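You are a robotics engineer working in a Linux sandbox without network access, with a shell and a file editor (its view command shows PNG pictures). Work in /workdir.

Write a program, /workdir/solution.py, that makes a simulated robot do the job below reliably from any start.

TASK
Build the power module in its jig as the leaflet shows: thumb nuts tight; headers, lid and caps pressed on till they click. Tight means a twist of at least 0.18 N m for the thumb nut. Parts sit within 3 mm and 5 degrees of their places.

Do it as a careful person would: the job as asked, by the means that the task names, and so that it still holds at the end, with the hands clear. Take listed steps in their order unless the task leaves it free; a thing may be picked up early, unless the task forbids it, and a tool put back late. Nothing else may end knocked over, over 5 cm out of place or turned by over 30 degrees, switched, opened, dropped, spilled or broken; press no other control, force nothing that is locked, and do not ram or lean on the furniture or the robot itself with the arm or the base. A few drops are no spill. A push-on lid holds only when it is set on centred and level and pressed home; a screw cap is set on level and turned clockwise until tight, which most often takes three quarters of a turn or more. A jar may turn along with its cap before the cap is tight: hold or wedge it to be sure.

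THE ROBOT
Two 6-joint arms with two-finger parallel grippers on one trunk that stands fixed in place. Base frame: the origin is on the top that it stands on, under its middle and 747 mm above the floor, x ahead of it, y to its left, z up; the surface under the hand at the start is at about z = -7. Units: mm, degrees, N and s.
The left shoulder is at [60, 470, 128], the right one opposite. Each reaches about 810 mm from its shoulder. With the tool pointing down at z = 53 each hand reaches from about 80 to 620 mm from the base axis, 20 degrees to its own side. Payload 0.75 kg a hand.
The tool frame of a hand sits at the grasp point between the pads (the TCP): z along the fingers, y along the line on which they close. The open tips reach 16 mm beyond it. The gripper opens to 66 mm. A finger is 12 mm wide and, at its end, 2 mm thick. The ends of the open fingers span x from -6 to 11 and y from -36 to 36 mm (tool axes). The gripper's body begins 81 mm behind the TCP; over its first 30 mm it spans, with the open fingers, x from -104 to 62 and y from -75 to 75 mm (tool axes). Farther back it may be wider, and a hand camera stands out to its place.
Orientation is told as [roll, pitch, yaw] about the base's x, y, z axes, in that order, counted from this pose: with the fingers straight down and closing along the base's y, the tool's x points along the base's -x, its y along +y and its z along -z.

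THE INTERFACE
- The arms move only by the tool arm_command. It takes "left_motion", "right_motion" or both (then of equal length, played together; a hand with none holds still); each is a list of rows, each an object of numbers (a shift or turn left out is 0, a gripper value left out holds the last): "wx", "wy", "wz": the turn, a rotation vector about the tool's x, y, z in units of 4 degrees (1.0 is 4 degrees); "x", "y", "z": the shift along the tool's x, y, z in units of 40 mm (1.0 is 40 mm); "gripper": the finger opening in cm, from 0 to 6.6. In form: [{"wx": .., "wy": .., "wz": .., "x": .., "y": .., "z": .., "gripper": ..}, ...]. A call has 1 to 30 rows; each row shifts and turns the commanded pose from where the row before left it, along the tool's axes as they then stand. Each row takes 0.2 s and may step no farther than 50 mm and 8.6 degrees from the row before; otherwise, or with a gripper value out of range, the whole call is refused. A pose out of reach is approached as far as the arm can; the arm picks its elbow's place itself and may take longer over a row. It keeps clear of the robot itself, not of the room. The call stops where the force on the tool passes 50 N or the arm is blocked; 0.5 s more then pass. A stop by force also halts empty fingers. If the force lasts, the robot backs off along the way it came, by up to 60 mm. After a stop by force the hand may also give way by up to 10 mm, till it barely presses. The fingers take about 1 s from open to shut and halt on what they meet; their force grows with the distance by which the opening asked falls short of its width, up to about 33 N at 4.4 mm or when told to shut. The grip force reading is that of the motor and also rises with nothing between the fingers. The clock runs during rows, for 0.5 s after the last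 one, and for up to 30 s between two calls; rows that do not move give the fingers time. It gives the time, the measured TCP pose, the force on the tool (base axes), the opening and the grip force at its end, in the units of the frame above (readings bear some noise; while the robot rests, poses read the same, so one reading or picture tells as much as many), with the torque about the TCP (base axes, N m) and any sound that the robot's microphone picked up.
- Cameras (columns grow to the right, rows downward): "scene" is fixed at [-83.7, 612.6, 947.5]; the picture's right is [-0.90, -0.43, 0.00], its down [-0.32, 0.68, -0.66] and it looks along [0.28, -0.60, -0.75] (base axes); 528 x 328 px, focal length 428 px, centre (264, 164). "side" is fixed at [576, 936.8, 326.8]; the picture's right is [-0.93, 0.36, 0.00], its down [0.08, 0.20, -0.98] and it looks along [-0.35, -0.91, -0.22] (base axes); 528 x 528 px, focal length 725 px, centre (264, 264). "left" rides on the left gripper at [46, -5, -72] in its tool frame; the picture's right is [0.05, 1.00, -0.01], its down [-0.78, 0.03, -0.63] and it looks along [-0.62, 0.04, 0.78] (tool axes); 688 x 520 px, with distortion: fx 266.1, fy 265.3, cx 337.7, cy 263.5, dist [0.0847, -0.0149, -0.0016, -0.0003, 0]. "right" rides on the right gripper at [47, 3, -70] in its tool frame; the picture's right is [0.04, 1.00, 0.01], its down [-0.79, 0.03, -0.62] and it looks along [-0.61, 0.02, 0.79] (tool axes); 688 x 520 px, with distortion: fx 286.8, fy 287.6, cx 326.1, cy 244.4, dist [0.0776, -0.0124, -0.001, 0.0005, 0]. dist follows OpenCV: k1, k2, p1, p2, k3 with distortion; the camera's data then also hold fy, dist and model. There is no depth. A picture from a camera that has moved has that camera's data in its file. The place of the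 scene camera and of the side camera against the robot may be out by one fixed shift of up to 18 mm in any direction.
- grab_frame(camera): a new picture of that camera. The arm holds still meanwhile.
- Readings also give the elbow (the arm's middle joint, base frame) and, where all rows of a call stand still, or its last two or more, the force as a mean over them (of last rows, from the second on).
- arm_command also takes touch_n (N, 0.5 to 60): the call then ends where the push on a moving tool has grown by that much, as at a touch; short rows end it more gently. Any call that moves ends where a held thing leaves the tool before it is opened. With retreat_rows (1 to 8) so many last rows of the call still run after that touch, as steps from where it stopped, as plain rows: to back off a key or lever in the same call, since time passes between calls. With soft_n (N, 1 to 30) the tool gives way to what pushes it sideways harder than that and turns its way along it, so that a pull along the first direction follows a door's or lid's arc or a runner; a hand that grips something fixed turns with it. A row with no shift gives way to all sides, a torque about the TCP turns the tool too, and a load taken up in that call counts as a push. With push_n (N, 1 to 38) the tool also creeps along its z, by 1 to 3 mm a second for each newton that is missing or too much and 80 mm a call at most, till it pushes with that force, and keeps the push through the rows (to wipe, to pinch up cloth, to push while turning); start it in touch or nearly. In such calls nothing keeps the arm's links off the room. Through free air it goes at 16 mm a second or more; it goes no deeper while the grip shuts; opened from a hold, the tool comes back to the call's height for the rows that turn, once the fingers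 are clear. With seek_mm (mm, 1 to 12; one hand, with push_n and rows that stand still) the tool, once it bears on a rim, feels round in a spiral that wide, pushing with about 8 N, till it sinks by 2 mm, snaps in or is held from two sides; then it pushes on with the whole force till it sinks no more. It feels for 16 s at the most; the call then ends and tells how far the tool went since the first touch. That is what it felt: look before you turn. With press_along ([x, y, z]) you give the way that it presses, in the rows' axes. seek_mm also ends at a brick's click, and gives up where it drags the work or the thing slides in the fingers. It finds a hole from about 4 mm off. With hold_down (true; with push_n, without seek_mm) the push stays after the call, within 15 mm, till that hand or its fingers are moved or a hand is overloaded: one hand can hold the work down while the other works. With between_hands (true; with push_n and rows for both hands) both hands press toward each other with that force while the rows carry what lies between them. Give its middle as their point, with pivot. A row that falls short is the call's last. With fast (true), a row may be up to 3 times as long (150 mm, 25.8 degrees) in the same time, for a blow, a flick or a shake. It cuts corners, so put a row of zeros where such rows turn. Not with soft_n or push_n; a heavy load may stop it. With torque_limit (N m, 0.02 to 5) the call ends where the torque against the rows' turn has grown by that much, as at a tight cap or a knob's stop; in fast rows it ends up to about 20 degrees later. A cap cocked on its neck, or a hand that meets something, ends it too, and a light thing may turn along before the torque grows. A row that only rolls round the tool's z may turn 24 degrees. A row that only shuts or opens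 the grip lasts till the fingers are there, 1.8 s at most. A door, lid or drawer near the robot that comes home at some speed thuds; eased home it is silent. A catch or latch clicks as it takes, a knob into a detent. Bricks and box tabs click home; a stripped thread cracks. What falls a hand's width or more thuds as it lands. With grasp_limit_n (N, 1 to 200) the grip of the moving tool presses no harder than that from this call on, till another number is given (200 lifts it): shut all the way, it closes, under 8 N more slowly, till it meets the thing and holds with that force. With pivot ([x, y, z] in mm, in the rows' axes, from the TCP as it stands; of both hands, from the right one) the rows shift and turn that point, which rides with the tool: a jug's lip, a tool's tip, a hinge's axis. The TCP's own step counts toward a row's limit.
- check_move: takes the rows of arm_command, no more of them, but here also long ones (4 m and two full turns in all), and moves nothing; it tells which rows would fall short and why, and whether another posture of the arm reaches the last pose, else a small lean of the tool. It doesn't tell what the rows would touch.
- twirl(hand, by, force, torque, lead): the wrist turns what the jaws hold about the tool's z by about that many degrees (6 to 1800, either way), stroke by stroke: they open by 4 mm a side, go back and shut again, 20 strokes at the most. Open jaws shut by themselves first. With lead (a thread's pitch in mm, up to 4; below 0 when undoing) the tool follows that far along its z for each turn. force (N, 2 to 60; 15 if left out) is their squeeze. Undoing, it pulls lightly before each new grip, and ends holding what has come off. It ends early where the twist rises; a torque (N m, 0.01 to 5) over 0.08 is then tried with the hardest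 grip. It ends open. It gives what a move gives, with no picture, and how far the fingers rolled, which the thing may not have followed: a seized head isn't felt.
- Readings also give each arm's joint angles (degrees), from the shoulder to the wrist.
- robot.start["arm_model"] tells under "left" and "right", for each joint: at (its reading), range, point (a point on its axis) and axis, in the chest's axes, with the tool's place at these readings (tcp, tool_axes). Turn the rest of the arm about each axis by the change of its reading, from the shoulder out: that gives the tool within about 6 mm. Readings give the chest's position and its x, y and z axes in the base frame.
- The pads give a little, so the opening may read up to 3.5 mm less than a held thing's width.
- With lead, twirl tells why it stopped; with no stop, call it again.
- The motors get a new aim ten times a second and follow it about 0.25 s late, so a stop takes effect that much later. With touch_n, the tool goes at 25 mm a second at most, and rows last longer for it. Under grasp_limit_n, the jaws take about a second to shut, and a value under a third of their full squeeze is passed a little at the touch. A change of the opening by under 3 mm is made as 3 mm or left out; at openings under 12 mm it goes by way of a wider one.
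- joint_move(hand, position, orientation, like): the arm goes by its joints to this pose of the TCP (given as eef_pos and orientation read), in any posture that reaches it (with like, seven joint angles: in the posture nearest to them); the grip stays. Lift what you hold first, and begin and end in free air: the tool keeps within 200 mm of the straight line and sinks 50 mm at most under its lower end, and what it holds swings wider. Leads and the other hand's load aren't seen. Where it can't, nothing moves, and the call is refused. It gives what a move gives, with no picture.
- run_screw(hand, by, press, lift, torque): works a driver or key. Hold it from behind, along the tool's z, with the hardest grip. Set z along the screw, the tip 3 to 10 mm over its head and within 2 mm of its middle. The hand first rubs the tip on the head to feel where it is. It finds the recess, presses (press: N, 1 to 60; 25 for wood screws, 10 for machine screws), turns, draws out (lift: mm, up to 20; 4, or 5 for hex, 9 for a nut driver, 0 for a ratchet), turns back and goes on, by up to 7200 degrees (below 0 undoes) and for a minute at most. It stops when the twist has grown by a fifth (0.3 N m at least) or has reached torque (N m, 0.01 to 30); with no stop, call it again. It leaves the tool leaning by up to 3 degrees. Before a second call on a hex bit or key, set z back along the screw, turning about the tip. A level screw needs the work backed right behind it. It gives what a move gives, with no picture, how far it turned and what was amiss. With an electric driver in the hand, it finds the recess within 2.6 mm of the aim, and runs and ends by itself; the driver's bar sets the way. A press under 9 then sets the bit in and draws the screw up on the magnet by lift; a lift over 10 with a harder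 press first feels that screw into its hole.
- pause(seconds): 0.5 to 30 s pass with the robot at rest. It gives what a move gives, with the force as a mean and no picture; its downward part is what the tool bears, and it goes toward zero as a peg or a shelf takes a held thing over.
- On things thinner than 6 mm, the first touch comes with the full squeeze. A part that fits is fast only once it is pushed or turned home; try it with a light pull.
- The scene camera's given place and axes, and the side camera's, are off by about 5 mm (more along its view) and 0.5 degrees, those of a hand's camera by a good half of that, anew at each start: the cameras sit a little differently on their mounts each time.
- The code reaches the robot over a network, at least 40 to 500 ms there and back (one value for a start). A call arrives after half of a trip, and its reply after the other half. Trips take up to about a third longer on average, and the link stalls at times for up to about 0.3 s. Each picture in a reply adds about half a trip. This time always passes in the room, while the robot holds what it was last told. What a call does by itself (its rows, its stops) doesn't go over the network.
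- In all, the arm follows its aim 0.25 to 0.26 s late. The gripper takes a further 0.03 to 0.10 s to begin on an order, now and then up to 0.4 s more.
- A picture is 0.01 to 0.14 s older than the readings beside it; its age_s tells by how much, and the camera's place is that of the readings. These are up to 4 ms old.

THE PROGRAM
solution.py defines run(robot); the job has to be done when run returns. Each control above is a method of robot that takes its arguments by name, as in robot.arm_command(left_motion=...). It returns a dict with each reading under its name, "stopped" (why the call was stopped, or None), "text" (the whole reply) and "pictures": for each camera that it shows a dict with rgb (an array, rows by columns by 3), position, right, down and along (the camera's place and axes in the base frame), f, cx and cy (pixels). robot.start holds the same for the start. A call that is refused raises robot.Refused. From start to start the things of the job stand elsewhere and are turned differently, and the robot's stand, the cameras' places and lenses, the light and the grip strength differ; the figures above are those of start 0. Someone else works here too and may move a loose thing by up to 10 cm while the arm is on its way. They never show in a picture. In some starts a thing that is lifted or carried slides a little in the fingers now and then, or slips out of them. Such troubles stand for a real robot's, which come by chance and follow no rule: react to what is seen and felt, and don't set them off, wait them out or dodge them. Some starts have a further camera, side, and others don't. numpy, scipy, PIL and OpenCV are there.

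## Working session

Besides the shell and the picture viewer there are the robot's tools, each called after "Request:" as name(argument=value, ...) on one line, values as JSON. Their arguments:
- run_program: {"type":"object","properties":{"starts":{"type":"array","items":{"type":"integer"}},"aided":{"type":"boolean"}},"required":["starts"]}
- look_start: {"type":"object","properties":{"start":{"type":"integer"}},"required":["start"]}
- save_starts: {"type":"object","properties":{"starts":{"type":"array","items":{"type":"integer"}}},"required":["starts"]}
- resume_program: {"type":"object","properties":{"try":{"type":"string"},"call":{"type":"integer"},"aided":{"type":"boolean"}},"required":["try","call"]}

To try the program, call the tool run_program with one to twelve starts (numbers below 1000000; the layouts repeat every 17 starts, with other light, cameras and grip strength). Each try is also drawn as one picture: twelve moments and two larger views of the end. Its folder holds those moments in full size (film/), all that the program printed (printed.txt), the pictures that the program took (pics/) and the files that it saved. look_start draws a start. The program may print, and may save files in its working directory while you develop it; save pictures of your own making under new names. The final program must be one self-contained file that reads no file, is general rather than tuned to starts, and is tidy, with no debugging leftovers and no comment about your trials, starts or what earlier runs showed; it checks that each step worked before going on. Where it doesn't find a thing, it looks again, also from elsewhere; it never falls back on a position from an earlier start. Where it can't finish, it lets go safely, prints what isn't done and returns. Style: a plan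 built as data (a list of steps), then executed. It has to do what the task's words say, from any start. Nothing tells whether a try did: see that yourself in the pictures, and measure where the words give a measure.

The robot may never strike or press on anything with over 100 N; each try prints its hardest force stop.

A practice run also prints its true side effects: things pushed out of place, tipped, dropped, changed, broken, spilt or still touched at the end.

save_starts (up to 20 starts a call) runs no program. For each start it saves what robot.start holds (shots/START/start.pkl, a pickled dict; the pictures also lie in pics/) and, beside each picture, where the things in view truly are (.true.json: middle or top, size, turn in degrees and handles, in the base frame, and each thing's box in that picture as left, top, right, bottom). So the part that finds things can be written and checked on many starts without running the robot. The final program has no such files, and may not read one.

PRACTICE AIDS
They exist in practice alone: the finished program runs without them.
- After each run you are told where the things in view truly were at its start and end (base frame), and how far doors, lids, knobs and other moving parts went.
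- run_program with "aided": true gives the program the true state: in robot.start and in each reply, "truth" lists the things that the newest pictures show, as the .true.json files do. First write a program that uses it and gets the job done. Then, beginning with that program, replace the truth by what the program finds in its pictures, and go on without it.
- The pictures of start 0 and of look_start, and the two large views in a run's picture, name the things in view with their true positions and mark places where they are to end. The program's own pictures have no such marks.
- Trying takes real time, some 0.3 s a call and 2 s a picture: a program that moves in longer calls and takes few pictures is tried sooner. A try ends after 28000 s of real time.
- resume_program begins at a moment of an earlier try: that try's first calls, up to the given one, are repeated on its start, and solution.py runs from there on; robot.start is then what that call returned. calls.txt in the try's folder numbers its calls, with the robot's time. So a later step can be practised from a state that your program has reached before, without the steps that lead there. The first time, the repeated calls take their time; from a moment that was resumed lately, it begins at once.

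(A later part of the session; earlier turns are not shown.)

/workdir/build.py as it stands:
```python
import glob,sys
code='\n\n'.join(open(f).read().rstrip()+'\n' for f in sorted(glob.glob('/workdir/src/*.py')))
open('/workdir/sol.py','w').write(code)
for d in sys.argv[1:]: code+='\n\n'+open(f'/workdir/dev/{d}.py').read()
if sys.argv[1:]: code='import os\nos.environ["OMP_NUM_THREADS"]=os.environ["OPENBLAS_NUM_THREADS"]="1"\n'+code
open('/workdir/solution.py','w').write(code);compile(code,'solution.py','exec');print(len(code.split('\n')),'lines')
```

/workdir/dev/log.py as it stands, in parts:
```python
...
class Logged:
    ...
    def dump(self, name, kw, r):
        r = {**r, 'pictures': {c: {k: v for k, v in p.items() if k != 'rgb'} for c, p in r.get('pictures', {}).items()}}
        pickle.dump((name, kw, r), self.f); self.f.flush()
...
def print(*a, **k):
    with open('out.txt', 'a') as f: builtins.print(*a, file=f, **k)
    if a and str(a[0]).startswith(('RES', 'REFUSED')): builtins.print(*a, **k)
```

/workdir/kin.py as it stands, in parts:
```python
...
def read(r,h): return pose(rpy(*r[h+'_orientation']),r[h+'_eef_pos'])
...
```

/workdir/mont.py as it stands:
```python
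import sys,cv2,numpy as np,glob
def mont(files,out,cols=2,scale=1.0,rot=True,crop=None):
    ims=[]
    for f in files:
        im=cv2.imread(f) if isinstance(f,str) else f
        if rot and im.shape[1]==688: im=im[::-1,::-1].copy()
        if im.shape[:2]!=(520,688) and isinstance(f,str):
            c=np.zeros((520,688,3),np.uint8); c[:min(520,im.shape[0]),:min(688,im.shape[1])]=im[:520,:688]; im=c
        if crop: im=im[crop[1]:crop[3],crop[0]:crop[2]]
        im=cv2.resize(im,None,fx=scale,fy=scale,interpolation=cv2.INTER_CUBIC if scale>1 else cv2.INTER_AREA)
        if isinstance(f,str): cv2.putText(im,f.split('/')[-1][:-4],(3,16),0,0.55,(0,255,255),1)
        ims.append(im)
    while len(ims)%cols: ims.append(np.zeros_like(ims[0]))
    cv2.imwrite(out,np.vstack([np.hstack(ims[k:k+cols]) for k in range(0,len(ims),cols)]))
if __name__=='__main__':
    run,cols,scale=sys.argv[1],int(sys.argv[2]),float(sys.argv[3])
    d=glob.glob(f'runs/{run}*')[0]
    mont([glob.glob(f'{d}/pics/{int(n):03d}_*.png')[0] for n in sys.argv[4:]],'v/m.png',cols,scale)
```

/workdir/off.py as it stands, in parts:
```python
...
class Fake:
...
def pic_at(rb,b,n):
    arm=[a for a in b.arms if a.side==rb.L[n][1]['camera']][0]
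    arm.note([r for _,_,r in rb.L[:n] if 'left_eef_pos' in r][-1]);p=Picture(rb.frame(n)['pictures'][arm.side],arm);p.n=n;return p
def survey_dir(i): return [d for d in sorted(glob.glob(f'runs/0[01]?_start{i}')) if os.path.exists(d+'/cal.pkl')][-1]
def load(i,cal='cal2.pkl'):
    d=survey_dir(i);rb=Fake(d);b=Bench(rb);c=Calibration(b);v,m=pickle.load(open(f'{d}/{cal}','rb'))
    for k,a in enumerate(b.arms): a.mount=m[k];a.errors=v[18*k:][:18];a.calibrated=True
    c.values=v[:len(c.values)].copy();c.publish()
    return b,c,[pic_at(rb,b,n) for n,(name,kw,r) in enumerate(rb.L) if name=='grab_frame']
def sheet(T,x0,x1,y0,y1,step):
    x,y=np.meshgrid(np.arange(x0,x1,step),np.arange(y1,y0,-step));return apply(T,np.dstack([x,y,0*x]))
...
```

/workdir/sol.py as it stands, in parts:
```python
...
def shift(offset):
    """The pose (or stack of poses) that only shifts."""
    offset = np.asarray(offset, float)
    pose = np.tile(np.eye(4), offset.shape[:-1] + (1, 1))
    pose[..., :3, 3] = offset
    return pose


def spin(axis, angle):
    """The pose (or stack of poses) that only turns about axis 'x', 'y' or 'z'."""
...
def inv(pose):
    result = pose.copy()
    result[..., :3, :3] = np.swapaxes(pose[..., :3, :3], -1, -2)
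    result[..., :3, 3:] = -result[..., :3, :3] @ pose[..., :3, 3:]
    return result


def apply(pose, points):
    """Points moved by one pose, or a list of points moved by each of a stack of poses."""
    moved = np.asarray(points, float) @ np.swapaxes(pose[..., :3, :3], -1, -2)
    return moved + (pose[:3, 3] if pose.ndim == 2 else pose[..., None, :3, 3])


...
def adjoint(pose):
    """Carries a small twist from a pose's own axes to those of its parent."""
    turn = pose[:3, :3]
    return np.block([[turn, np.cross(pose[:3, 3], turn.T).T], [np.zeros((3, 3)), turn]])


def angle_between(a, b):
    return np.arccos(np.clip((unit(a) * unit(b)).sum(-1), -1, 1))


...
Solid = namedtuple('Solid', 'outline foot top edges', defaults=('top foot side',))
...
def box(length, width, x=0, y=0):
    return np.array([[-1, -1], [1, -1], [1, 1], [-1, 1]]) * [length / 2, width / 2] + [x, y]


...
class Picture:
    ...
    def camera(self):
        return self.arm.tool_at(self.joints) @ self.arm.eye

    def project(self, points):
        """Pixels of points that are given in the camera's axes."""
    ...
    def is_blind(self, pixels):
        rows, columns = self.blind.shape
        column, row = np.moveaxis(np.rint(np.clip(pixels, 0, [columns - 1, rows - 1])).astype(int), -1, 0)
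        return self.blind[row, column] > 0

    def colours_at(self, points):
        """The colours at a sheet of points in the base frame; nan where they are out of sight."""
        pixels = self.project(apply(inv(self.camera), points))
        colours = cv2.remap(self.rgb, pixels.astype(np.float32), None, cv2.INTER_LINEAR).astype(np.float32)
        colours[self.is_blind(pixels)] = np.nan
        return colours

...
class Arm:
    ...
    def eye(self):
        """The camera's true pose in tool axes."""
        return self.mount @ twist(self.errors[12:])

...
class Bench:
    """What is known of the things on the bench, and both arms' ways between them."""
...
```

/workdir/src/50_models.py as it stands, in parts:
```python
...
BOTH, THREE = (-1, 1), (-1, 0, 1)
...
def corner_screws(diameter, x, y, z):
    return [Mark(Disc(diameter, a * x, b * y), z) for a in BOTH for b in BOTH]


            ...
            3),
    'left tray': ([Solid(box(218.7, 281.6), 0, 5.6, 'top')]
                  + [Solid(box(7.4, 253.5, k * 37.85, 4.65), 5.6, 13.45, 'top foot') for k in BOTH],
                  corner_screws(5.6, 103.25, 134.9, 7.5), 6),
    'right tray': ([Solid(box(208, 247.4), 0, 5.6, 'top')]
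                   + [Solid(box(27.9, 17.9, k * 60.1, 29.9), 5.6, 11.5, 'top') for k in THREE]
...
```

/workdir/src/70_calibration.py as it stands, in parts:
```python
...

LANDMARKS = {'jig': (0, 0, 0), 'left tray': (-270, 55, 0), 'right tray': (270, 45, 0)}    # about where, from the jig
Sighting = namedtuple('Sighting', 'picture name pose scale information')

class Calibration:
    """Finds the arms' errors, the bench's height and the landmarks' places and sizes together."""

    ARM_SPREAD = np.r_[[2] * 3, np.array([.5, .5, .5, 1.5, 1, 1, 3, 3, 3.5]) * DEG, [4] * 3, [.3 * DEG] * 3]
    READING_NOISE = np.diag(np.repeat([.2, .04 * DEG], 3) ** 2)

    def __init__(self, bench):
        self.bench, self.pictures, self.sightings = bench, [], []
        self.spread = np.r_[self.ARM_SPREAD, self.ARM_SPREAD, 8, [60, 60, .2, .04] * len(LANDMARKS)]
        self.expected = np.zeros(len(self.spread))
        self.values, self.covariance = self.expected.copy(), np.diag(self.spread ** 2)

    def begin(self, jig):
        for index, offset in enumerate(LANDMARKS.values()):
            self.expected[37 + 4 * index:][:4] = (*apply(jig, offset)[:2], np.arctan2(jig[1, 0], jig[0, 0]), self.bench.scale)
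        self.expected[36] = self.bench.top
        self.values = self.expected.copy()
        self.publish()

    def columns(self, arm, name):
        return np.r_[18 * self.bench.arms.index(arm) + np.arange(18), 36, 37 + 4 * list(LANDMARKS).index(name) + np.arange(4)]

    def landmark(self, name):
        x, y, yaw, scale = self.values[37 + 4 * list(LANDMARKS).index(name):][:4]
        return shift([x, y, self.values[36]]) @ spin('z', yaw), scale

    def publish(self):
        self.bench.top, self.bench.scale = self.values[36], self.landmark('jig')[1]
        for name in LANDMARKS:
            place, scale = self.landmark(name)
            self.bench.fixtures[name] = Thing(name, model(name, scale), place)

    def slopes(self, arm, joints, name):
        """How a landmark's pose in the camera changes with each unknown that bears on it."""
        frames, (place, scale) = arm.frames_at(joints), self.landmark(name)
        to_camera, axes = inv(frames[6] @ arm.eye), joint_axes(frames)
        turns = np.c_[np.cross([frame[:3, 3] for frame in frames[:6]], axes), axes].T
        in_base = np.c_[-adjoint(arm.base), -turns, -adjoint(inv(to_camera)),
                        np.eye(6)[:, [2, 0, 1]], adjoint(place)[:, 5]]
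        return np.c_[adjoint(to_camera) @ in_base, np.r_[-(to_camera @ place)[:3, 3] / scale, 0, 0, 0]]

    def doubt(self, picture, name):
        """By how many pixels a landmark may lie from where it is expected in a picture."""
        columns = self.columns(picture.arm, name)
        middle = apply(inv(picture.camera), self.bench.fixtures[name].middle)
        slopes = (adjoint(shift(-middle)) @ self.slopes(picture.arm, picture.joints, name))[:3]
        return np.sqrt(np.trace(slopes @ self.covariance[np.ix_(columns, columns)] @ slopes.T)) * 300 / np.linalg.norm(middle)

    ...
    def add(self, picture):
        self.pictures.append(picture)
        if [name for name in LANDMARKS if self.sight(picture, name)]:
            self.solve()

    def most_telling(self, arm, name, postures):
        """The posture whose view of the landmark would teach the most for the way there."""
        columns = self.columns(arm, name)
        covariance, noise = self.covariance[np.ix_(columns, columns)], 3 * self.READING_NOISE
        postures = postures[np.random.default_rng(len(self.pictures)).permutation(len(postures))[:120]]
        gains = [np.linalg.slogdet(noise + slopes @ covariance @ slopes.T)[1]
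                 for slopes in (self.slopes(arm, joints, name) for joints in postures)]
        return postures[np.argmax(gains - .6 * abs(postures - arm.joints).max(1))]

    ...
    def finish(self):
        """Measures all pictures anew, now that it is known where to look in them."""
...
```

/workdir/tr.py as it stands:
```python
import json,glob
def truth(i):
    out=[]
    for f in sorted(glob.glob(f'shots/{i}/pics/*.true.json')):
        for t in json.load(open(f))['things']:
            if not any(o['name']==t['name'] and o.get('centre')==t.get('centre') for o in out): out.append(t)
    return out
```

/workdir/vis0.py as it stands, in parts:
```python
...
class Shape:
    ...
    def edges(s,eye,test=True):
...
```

View /workdir/v/m.png

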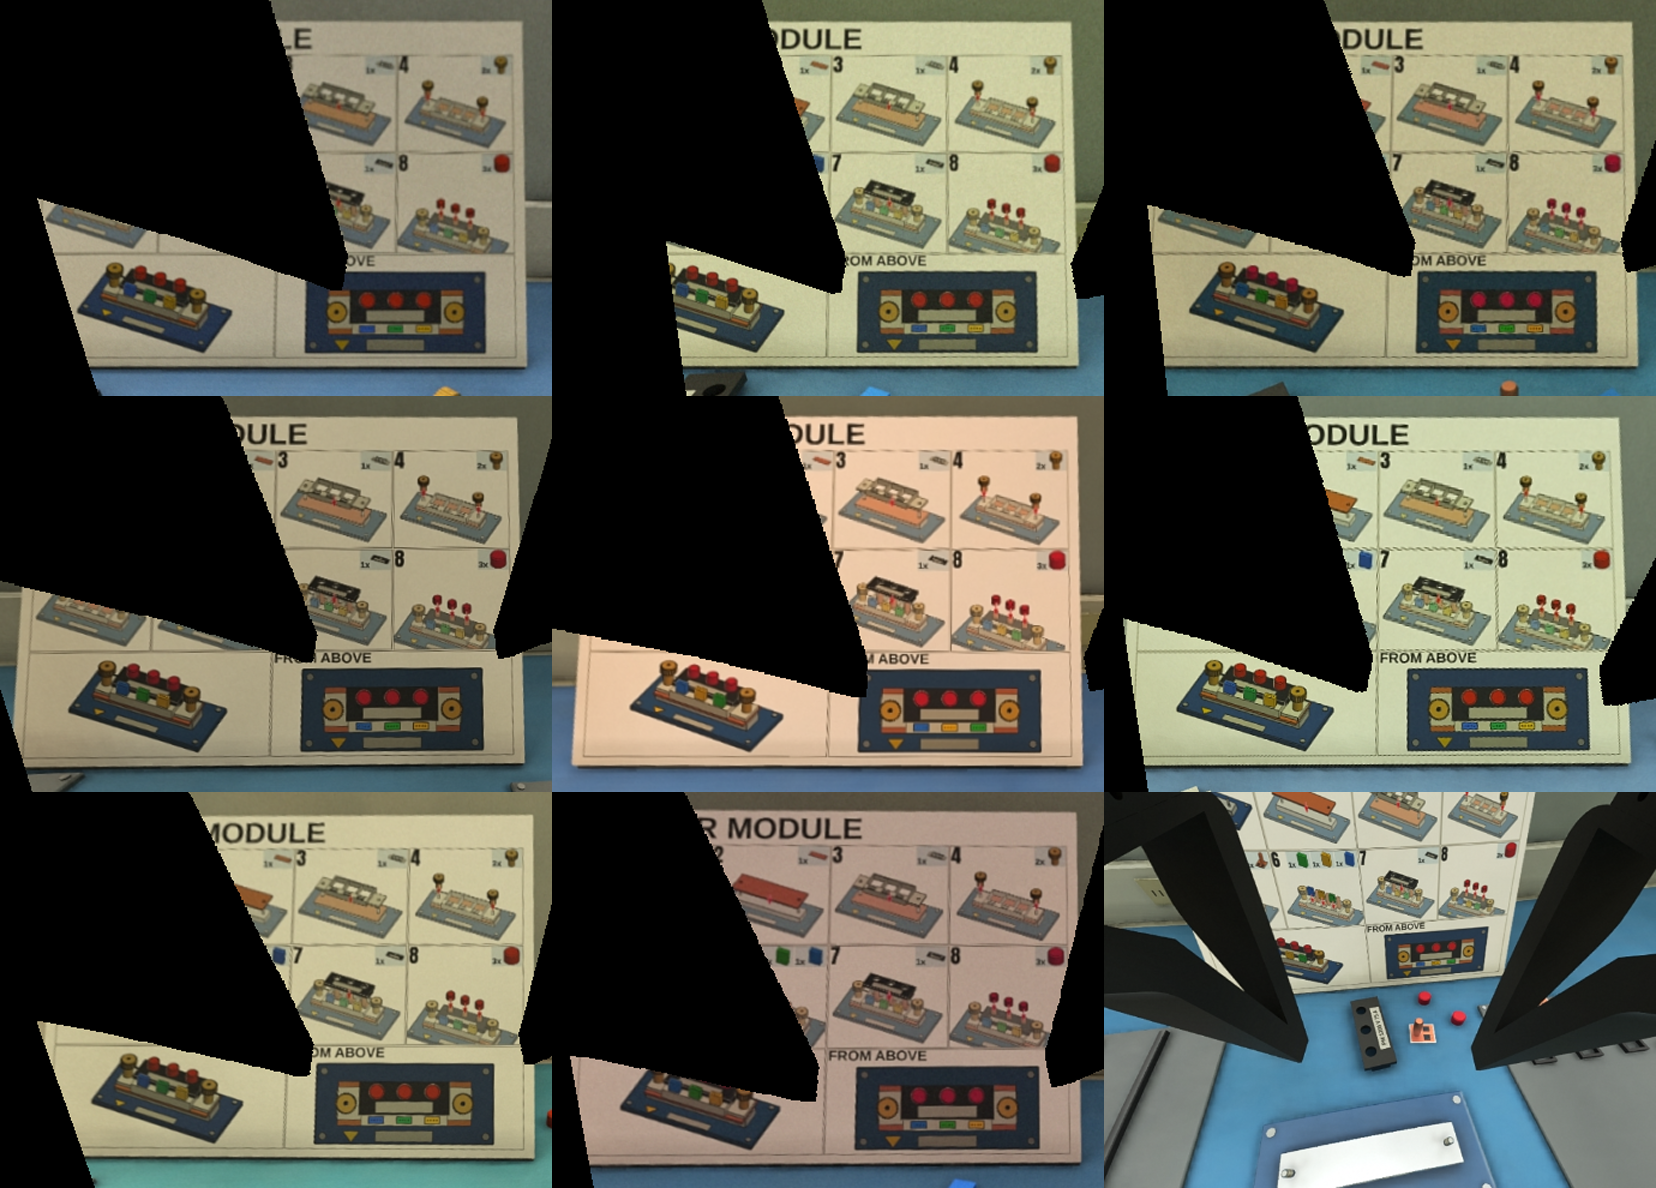

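```bash
cd /workdir && python3 - <<'E'
s=open('src/70_calibration.py').read()
s=s.replace("""LANDMARKS = {'jig': (0, 0, 0), 'left tray': (-270, 55, 0), 'right tray': (270, 45, 0)}    # about where, from the jig
""","""LANDMARKS = {'jig': (0, 0, 0), 'left tray': (-270, 55, 0), 'right tray': (270, 45, 0)}    # as screwed down, from the jig
""")
s=s.replace('''"""Finds the arms' errors, the bench's height and the landmarks' places and sizes together."""''','''"""Finds the arms' errors, the jig's place and the size of things together."""''')
s=s.replace("self.ARM_SPREAD, 8, [60, 60, .2, .04] * len(LANDMARKS)]","self.ARM_SPREAD, 60, 60, 8, .2, .04]")
a=s.index("    def begin(self, jig):");b=s.index("    def publish(self):")
s=s[:a]+'''    def begin(self, jig):
        self.expected[36:] = *jig[:2, 3], self.bench.top, np.arctan2(jig[1, 0], jig[0, 0]), self.bench.scale
        self.values = self.expected.copy()
        self.publish()

    def columns(self, arm):
        return np.r_[18 * self.bench.arms.index(arm) + np.arange(18), 36:41]

    def landmark(self, name):
        place = shift(self.values[36:39]) @ spin('z', self.values[39]) @ shift(LANDMARKS[name])
        return place, 1. if name == 'left tray' else self.values[40]

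'''+s[b:]
s=s.replace("self.values[36], self.landmark('jig')[1]","self.values[[38, 40]]")
s=s.replace("np.eye(6)[:, [2, 0, 1]], adjoint(place)[:, 5]]","np.eye(6)[:, :3], adjoint(self.landmark('jig')[0])[:, 5]]")
s=s.replace("""        return np.c_[adjoint(to_camera) @ in_base, np.r_[-(to_camera @ place)[:3, 3] / scale, 0, 0, 0]]""","""        nearer = -(to_camera @ place)[:3, 3] / scale * (name != 'left tray')
        return np.c_[adjoint(to_camera) @ in_base, np.r_[nearer, 0, 0, 0]]""")
s=s.replace("self.columns(picture.arm, name)","self.columns(picture.arm)").replace("self.columns(arm, name)","self.columns(arm)")
open('src/70_calibration.py','w').write(s)
s=open('src/50_models.py').read()
a=s.index("    'left tray'");b=s.index("    'right tray'")
s=s[:a]+"""    'left tray': ([Solid(box(208, 267.8), 0, 5.3, 'top')]
                  + [Solid(box(7, 241, k * 36, 4.4), 5.3, 12.8, 'top foot') for k in BOTH],
                  corner_screws(5.3, 98.2, 128.3, 7.1), 6),
"""+s[b:]
open('src/50_models.py','w').write(s)
E
python3 build.py; cat > recal.py <<'E'
from off import *
for i in map(int,sys.argv[1:]):
    d=survey_dir(i);rb=Fake(d);b=Bench(rb);c=Calibration(b);v,m=pickle.load(open(f'{d}/cal.pkl','rb'))
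    for k,a in enumerate(b.arms): a.mount=m[k]
    b.top=-4.;c.begin(shift([v[37]+5,v[38]-5,0])@spin('z',v[39]+.01))
    P=[pic_at(rb,b,n) for n,(name,kw,r) in enumerate(rb.L) if name=='grab_frame']
    for p in P[2:]: c.add(p)
    mis=c.finish();sd=np.sqrt(np.diag(c.covariance))
    print(i,c.values[36:],round(c.values[40],4),'old',v[[37,38,36,39]],round(v[40],4),'sd',sd[36:39],{n:np.round([x for s,x in zip(c.sightings,mis) if s.name==n]).astype(int).tolist() for n in LANDMARKS})
    pickle.dump((c.values,m),open(f'{d}/cal2.pkl','wb'))
E
python3 recal.py 0 1 2 3 4 5 6 7 8 9 10 12 13; cat an12.py | head -70
```

```text
843 lines
0 [256.54 -70.89  -7.36  -1.82   0.95] 0.9524 old [255.89 -71.34  -6.67  -1.82] 0.9509 sd [1.44 1.54 1.41] {'jig': [0, 2, 4, 4, 2, 2, 1, 2, 4, 1, 2, 9, 14, 5, 6, 15, 67, 3, 3, 3, 3, 2, 2], 'left tray': [2, 6, 4, 3, 4, 4, 4, 6, 5], 'right tray': [10, 1, 3, 23, 13, 22, 7, 2, 3, 2, 1, 3, 4, 6]}
1 [232.54 -14.44  -8.13  -1.52   1.  ] 0.9969 old [232.16 -14.53  -8.13  -1.52] 0.9982 sd [1.42 1.51 1.41] {'jig': [2, 2, 7, 2, 3, 2, 1, 17, 3, 6, 2, 5, 2, 3, 2, 1, 3, 13, 2, 3, 5, 2, 1, 3, 5, 2], 'left tray': [2, 3, 4, 4, 4, 10, 3, 1, 17, 5, 5, 3], 'right tray': [21, 18, 23, 22, 10, 2, 2, 8, 4, 6, 4, 9]}
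2 [251.5   35.87  -3.14  -1.35   1.  ] 0.9975 old [251.26  35.75  -3.01  -1.35] 0.9974 sd [1.43 1.53 1.41] {'jig': [1, 2, 2, 1, 1, 0, 2, 1, 6, 6, 3, 3, 1, 3, 1, 3, 1, 9, 3, 5, 7, 7, 1, 1], 'left tray': [5, 4, 6, 4, 4, 6, 6, 10, 13, 5, 4, 15, 5, 4], 'right tray': [2, 18, 7, 8, 24, 14, 2, 2, 1, 2, 2, 5, 5]}
3 [253.66 -13.94  -5.3   -1.56   0.98] 0.9751 old [253.64 -13.87  -5.29  -1.56] 0.9749 sd [1.42 1.53 1.41] {'jig': [2, 6, 5, 7, 6, 4, 4, 4, 3, 3, 6, 3, 2, 7, 1, 6, 4, 1, 30, 1, 2, 3, 2, 2, 2], 'left tray': [24, 5, 4, 8, 11, 6, 2, 6, 6], 'right tray': [29, 22, 6, 7, 4, 2, 4, 2, 4, 17]}
4 [206.    18.    -0.99  -1.33   0.94] 0.9427 old [205.86  17.95  -0.87  -1.33] 0.9426 sd [1.43 1.48 1.41] {'jig': [1, 21, 7, 25, 8, 2, 2, 8, 2, 5, 2, 1, 4, 3, 4, 2, 1, 2, 2, 3, 1, 1, 5], 'left tray': [3, 1, 9, 2, 12, 8, 71, 2, 11, 0, 3, 5], 'right tray': [35, 12, 22, 5, 2, 8, 1, 5, 3, 1, 1, 11]}
5 [267.98 -15.24  -2.38  -1.31   0.98] 0.9842 old [267.91 -15.16  -2.12  -1.31] 0.9841 sd [1.43 1.55 1.42] {'jig': [1, 1, 2, 2, 8, 1, 2, 2, 2, 3, 0, 2, 0, 3, 4, 5, 2, 3, 3, 0, 1, 1, 1, 3, 2, 2], 'left tray': [16, 1, 7, 11, 2, 1, 10, 4], 'right tray': [9, 5, 4, 3, 9, 3, 4, 6]}
6 [276.33  17.58  -7.55  -1.49   0.93] 0.9326 old [276.81  17.61  -8.01  -1.49] 0.9365 sd [1.43 1.56 1.41] {'jig': [14, 5, 10, 2, 2, 2, 32, 6, 3, 2, 2, 13, 1, 9, 0, 2, 2, 3, 2, 4, 1, 1], 'left tray': [12, 2, 5, 9, 13, 2, 9, 9, 3], 'right tray': [29, 1, 13, 5, 2, 0, 7, 3, 4, 3, 4]}
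7 [286.18  63.95  -5.96  -1.46   0.94] 0.9439 old [286.01  64.01  -5.68  -1.46] 0.9451 sd [1.44 1.57 1.42] {'jig': [11, 8, 4, 6, 9, 11, 1, 7, 15, 6, 17, 5, 13, 13, 2, 8, 6, 27, 4, 3, 4, 2, 7, 5], 'left tray': [4, 4, 3, 2, 3, 8, 6, 10, 5], 'right tray': [5, 21, 2, 12, 7, 2, 21, 14, 6, 7, 20, 9]}
8 [291.39  66.19  -1.02  -1.69   0.98] 0.9822 old [290.87  66.08  -1.1   -1.69] 0.9829 sd [1.44 1.58 1.41] {'jig': [4, 2, 6, 4, 15, 4, 11, 6, 15, 8, 1, 1, 4, 7, 6, 3, 9, 6, 5, 20, 2, 6, 16, 12, 12, 0], 'left tray': [3, 6, 10, 3, 9, 2, 8, 3, 2, 3, 5], 'right tray': [17, 8, 4, 6, 11, 17, 5, 4, 24, 10, 5]}
9 [271.68  23.78  -8.47  -1.45   0.95] 0.9531 old [271.54  23.51  -8.13  -1.46] 0.9528 sd [1.42 1.55 1.41] {'jig': [1, 5, 7, 2, 2, 3, 3, 21, 1, 1, 3, 1, 2, 2, 3, 4, 3, 6, 9, 3, 3, 5, 6, 8, 1], 'left tray': [12, 3, 4, 12, 2, 5, 8, 3, 5, 19, 6, 5, 7], 'right tray': [8, 16, 10, 17, 15, 16, 1, 4, 14, 13, 1, 5, 4, 3]}
10 [281.6   55.57  -3.54  -1.72   0.93] 0.9271 old [281.55  55.36  -3.42  -1.72] 0.9279 sd [1.43 1.57 1.41] {'jig': [1, 5, 1, 5, 2, 12, 2, 7, 4, 6, 1, 1, 2, 2, 3, 3, 13, 15, 4, 3, 3, 2, 2, 2, 3], 'left tray': [8, 4, 5, 11, 2, 2, 7, 5, 5, 1, 7], 'right tray': [48, 3, 3, 6, 10, 1, 3, 6, 4]}
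12 [305.66 -16.79  -6.75  -1.41   0.99] 0.9886 old [305.31 -16.78  -6.42  -1.41] 0.9882 sd [1.43 1.6  1.42] {'jig': [2, 8, 3, 1, 6, 2, 3, 3, 2, 6, 1, 4, 2, 3, 16, 3, 3, 7, 3, 6, 2, 10, 2, 4], 'left tray': [11, 8, 4, 3, 3, 21, 6, 7], 'right tray': [11, 8, 14, 4, 6, 2, 9, 9, 2, 7]}
13 [243.14  82.26  -6.06  -1.62   1.  ] 0.9978 old [242.86  82.01  -5.79  -1.62] 0.9987 sd [1.44 1.52 1.41] {'jig': [3, 13, 15, 4, 2, 14, 6, 9, 9, 9, 17, 20, 6, 8, 1, 4, 2, 1, 2, 5, 4, 3, 4, 2], 'left tray': [15, 5, 4, 7, 7, 9, 4, 7, 1], 'right tray': [12, 4, 10, 13, 2, 1, 3, 7, 9, 10, 1, 6]}
from an9 import *
from an8 import look
from mont import mont
import sys
W=load(['004_start0'])
arm={k:v for k,v in pickle.load(open('par2.pkl','rb')).items() if k.startswith(('left','right'))}
def TP(d): return pose(Rz(np.radians(d['A']))@Ry(np.radians(d['B']))@Rx(np.radians(d['G'])),[d['X'],d['Y'],d['Z']])
def mk(f):
    def build(d,like):
        g=type('o',(),d);s,m,st,c=f(g);return [(Shape(s,m,st,like and like[0][0]),TP(d)@pose(p=(0,0,-c)))]
    return build
M={
'P':(lambda g:([(cbox(g.l,g.w),0,g.h)],[(disc(g.d,k*g.s),g.h) for k in(-1,1)],4,2),dict(l=156,w=51.4,h=3.8,d=6.8,s=68.4,X=313,Y=196,Z=10,A=-92,B=0,G=0)),
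'H':(lambda g:([(cbox(g.l,g.w),0,g.h,'ts'),(cbox(g.el,g.ew),0,g.eh,'ts')],[(disc(g.d,k*g.s),g.eh) for k in(-1,1)]+[(cbox(g.bw,g.bd,k*g.p,g.by),g.h) for k in(-1,0,1)]+[(cbox(g.sw,g.sd,k*g.sp,g.sy),g.h) for k in(-1,0,1)],3,7.6),dict(l=106,w=51.4,h=15.2,el=156,ew=34,eh=7,d=6.8,s=68.4,bw=31.5,bd=35,p=34,by=5.5,sw=18,sd=8.5,sp=34,sy=-19.5,X=199,Y=226,Z=9,A=133,B=5,G=0)),
'L':(lambda g:([(cbox(g.l,g.w),g.z,g.h)],[(disc(g.d,k*g.p,g.y),g.h) for k in(-1,0,1)]+[(cbox(g.lw,g.lh,0,g.ly),g.h)],3,7),dict(l=106,w=39,h=14,z=9,d=13,p=34,y=7,lw=68,lh=13,ly=-10,X=448,Y=82,Z=6,A=-96,B=5,G=0)),
'S':(lambda g:([(cbox(g.l,g.w),0,g.z,'t'),(disc(g.d,0,g.y),g.z,g.h,'sb')],[(disc(g.td,0,g.y),g.th),(cbox(g.il,g.iw),g.z)]+[(cbox(g.c,g.c,k*g.cx,g.cy),g.cz) for k in (-1,1)],2,17.5),dict(l=29.4,w=33.2,z=1.5,d=11,y=6,h=32,td=8,th=35,il=26,iw=30,c=7.5,cx=6.5,cy=-6,cz=2,X=300,Y=-266,Z=18,A=-151,B=0,G=0)),
'N':(lambda g:([(disc(g.d),0,g.z,'sb'),(disc(g.D),g.z,g.h)],[(disc(g.b),0,-1),(disc(g.b),g.h)],2,16.5),dict(d=14,D=25,z=21,h=33,b=6,X=386,Y=-217,Z=7,A=-51+180,B=0,G=90)),
'g':(lambda g:([(cbox(g.l,g.w),g.z,g.h,'ts'),(cbox(g.l2,g.w2),0,g.z,'b')],[],1.5,12.5),dict(l=17.2,w=7.6,h=24.8,z=1.5,l2=15.5,w2=6,X=306,Y=-328,Z=4,A=152,B=0,G=90)),
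'C':(lambda g:([(disc(g.d),0,g.z,'sbt')],[(disc(g.td),g.h)],2,6.8),dict(d=18,z=12.5,h=13.6,td=16,X=163,Y=-97,Z=1,A=0,B=0,G=0)),
}
FIX={'P':[],'H':['h'],'L':['h'],'S':['z','h'],'N':['B'],'g':['z'],'C':['A']}
if __name__=='__main__':
  ims=[];res={}
  for k,(f,par) in M.items():
    w=[p for p in W if p.tag==k];b=mk(f);print(k);par={**par,**arm}
    par=solve(b,par,w,[((6,4,3),10,(3,.005))]*3,[n for n in par if n not in 'XYZABG']+FIX[k],dark=k!='L',verbose=False)
    par=solve(b,par,w,[((5,4),0,(.5,.001))]*3+[((2,),0,(.3,.001))]*4,list(arm)+FIX[k],sig=(.25,.0007),dark=k!='L',verbose=False);res[k]=par
    for p in w[::4]:
        it=[(s,view(par,p)@T) for s,T in b(par,None)];u=p.samples(*it[0],False)[2];c=(u.min(0)+u.max(0))/2;r=np.ptp(u,axis=0).max()*.6;sc=int(np.ceil(150/r))
        ims.append(cv2.resize(cv2.getRectSubPix(p.draw(it,sc),(int(2*r*sc),)*2,tuple(c*sc)),(300,300),interpolation=cv2.INTER_AREA)[::-1,::-1])
  mont(ims,'v/m.png',6,1,False);pickle.dump(res,open('parts.pkl','wb'))
```

```bash
cd /workdir && cat > a2.py <<'E'
from off import *
ims=[]
for i in (2,10):
    b,c,P=load(i)
    for name in ('right tray','left tray'):
        t=b.fixtures[name]
        S=[]
        for p in P[2:]:
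            S.append(p.colours_at(sheet(t.place@shift([0,0,5.5]),-120,120,-145,145,.33)))
        S=np.array(S);w=np.array([np.linalg.norm(p.camera[:3,3]-t.middle) for p in P[2:]]);S=S[np.argsort(w)[:7]]
        im=np.nan_to_num(np.nanmedian(S,0))[...,::-1].astype(np.uint8).copy()
        for x,y in t.shape.edges[:,:2]: cv2.circle(im,(int((x+120)/.33),int((145-y)/.33)),1,(255,0,255),-1)
        ims.append(im)
mont(ims,'v/m.png',4,.66,False)
import pickle
for k,v in pickle.load(open('parts.pkl','rb')).items(): print(k,{n:round(x/.9517,2) for n,x in v.items() if not n.startswith(('left','right')) and n not in 'XYZABG'})
E
python3 a2.py 2>&1 | grep -v Warn
```

```text
  im=np.nan_to_num(np.nanmedian(S,0))[...,::-1].astype(np.uint8).copy()
P {'l': np.float64(164.22), 'w': np.float64(53.43), 'h': np.float64(0.05), 'd': np.float64(7.2), 's': np.float64(72.08)}
H {'l': np.float64(105.88), 'w': np.float64(53.98), 'h': 15.97, 'el': np.float64(164.07), 'ew': np.float64(39.82), 'eh': np.float64(5.94), 'd': np.float64(7.05), 's': np.float64(72.07), 'bw': np.float64(32.17), 'bd': np.float64(36.16), 'p': np.float64(34.54), 'by': np.float64(6.46), 'sw': np.float64(18.98), 'sd': np.float64(8.95), 'sp': np.float64(34.52), 'sy': np.float64(-20.36)}
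L {'l': np.float64(111.92), 'w': np.float64(41.47), 'h': 14.71, 'z': np.float64(6.64), 'd': np.float64(14.79), 'p': np.float64(34.51), 'y': np.float64(8.19), 'lw': np.float64(70.12), 'lh': np.float64(13.13), 'ly': np.float64(-11.03)}
S {'l': np.float64(31.2), 'w': np.float64(35.24), 'z': 1.58, 'd': np.float64(11.76), 'y': np.float64(7.98), 'h': 33.62, 'td': np.float64(8.99), 'th': np.float64(36.17), 'il': np.float64(27.96), 'iw': np.float64(31.96), 'c': np.float64(8.94), 'cx': np.float64(6.99), 'cy': np.float64(-6.01), 'cz': np.float64(1.94)}
N {'d': np.float64(14.73), 'D': np.float64(26.43), 'z': np.float64(22.96), 'h': np.float64(33.94), 'b': np.float64(6.24)}
g {'l': np.float64(18.13), 'w': np.float64(7.84), 'h': np.float64(26.14), 'z': 1.58, 'l2': np.float64(16.83), 'w2': np.float64(5.86)}
C {'d': np.float64(18.82), 'z': np.float64(12.86), 'h': np.float64(14.55), 'td': np.float64(16.08)}
```

View /workdir/v/m.png

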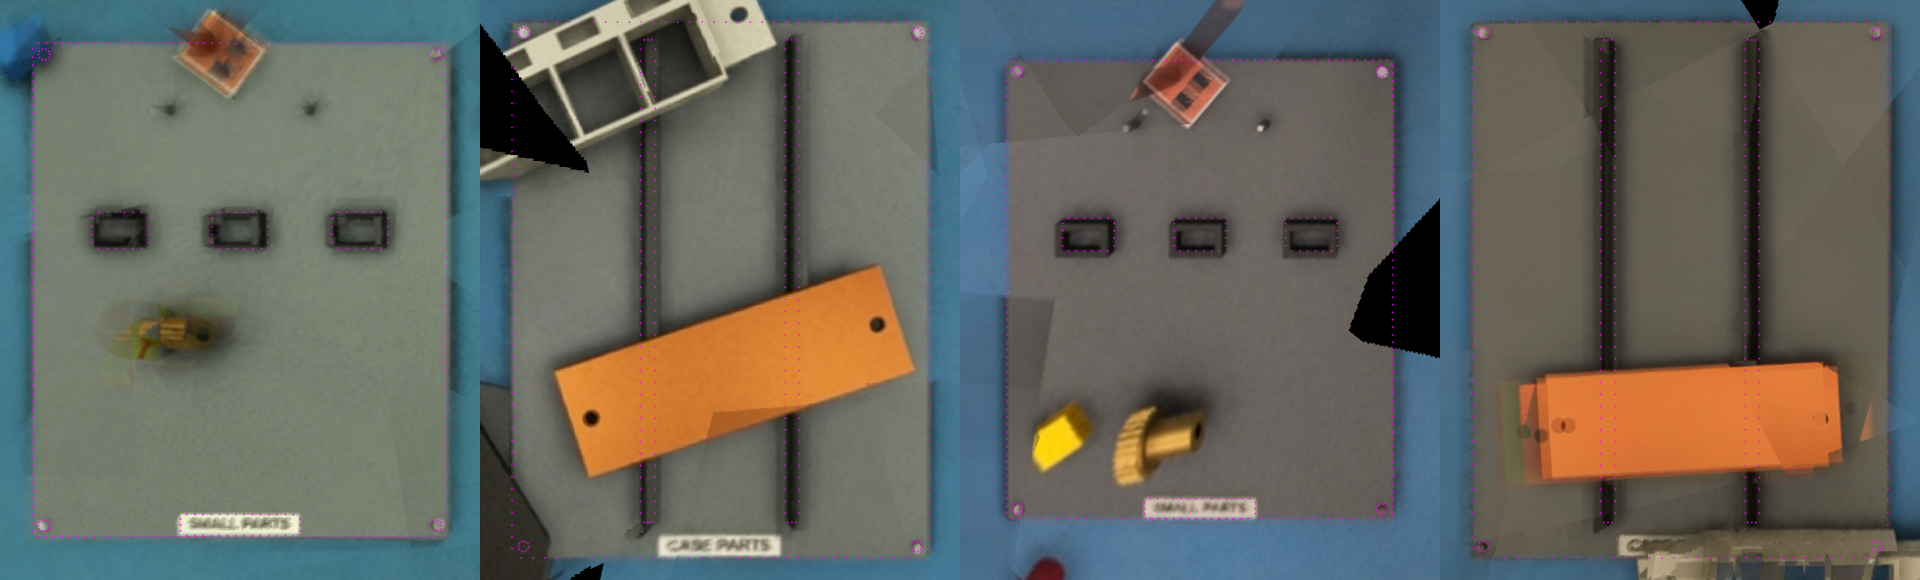

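```bash
cd /workdir && cat > a3.py <<'E'
from off import *
from tr import truth
rows=[];import warnings;warnings.simplefilter('ignore')
for i in (0,1,2,3,4,5,6,7,8,9,10,12,13):
    b,c,P=load(i);T=sorted([t for t in truth(i) if t['name']!='leaflet'],key=lambda t:t['name'])
    g={}
    for a in b.arms:
        S=[np.nanmedian(np.vstack([p.colours_at(sheet(b.fixtures[n].place@shift([0,0,5.5]),-90,90,-110,110,6)).reshape(-1,3) for n in ('left tray','right tray')]),0) for p in P if p.arm is a]
        W=[np.nanmedian(p.colours_at(sheet(b.fixtures['jig'].place@shift([0,0,24]),-50,50,-12,12,3)).reshape(-1,3),0) for p in P if p.arm is a]
        g[a]=np.nanmedian(S,0);print(i,a.side,'tray',g[a],np.nanpercentile(np.array(S)[:,1],[0,100]),'block',np.nanmedian(W,0),end=' | ')
    print(len(T))
    ims=[]
    for t in T:
        x=np.array(t['centre'],float);best=None
        for p in P:
            q=apply(inv(p.camera),x+np.r_[np.eye(3),-np.eye(3)]*14)
            if q[:,2].min()>10 and not p.is_blind(p.project(q)).any():
                d=np.linalg.norm(q[0])*(1+angle_between(p.camera[:3,3]-x,Z)**2)
                if best is None or d<best[0]: best=d,p
        if best is None: ims.append(np.zeros((110,110,3),np.uint8));continue
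        p=best[1];im=np.nan_to_num(p.colours_at(sheet(shift(x),-27.5,27.5,-27.5,27.5,.5)))*100/g[p.arm]
        ims.append(np.clip(im,0,255).astype(np.uint8)[...,::-1])
    rows+=ims+[ims[0]*0]*(14-len(ims))
print([t['name'] for t in T])
mont(rows,'v/m.png',14,1,False)
E
python3 a3.py
```

```text
0 left tray [103. 106.  91.] [ 58. 115.] block [208.  208.  192.5] | 0 right tray [114.  114.5 106. ] [ 87. 131.] block [218.5 209.  203. ] | 14
1 left tray [142.5 160.  141.5] [128. 186.] block [227. 244. 230.] | 1 right tray [126.   130.75 107.  ] [ 67. 144.] block [209. 212. 178.] | 14
2 left tray [116. 116.  94.] [ 95. 136.] block [206.25 202.   185.  ] | 2 right tray [119. 125. 109.] [ 90. 141.] block [205.5  208.5  183.25] | 14
3 left tray [108. 110. 105.] [100. 127.] block [180.5 178.  167. ] | 3 right tray [101.5 105.5  98.5] [ 75. 117.] block [158.5 159.5 147.5] | 14
4 left tray [137.  138.  117.5] [127. 160.] block [254.75 254.   228.5 ] | 4 right tray [108.5 106.   92. ] [ 93. 127.] block [235.5  229.   207.75] | 14
5 left tray [143. 131. 126.] [121. 201.] block [250.25 238.5  239.  ] | 5 right tray [136.  120.5 106. ] [ 85. 143.] block [251.5  236.25 214.  ] | 14
6 left tray [138. 145. 110.] [116. 164.] block [255. 255. 231.] | 6 right tray [141.75 151.5  132.5 ] [121. 170.] block [255. 255. 254.] | 14
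7 left tray [144. 148. 107.] [119. 205.] block [255.   255.   244.75] | 7 right tray [146. 149. 122.] [124. 164.] block [254.5  253.   215.75] | 14
8 left tray [119.  115.  102.5] [ 91. 128.] block [193.75 183.   162.5 ] | 8 right tray [130.  130.5 119.5] [113. 150.] block [225.75 223.5  212.5 ] | 13
9 left tray [81. 87. 74.] [76. 96.] block [169. 172. 145.] | 9 right tray [ 96. 101.  83.] [ 89. 114.] block [211.5 214.5 181.5] | 14
10 left tray [109. 103.  82.] [ 73. 114.] block [197.5 177.5 155. ] | 10 right tray [108. 101.  95.] [ 90. 111.] block [213.5 193.  186. ] | 14
12 left tray [121. 134. 123.] [125. 152.] block [184.5 202.5 190. ] | 12 right tray [150.  138.5 125. ] [109. 156.] block [224.  205.5 185. ] | 14
13 left tray [108. 103.  81.] [ 76. 114.] block [213.25 200.25 171.75] | 13 right tray [ 99.75 101.    88.5 ] [ 83. 110.] block [189.  189.5 168. ] | 14
['blue signal header', 'chip substrate', 'chip substrate', 'chip substrate', 'copper base plate', 'green signal header', 'module housing', 'module lid', 'terminal cap', 'terminal cap', 'terminal cap', 'thumb nut', 'thumb nut', 'yellow signal header']
```

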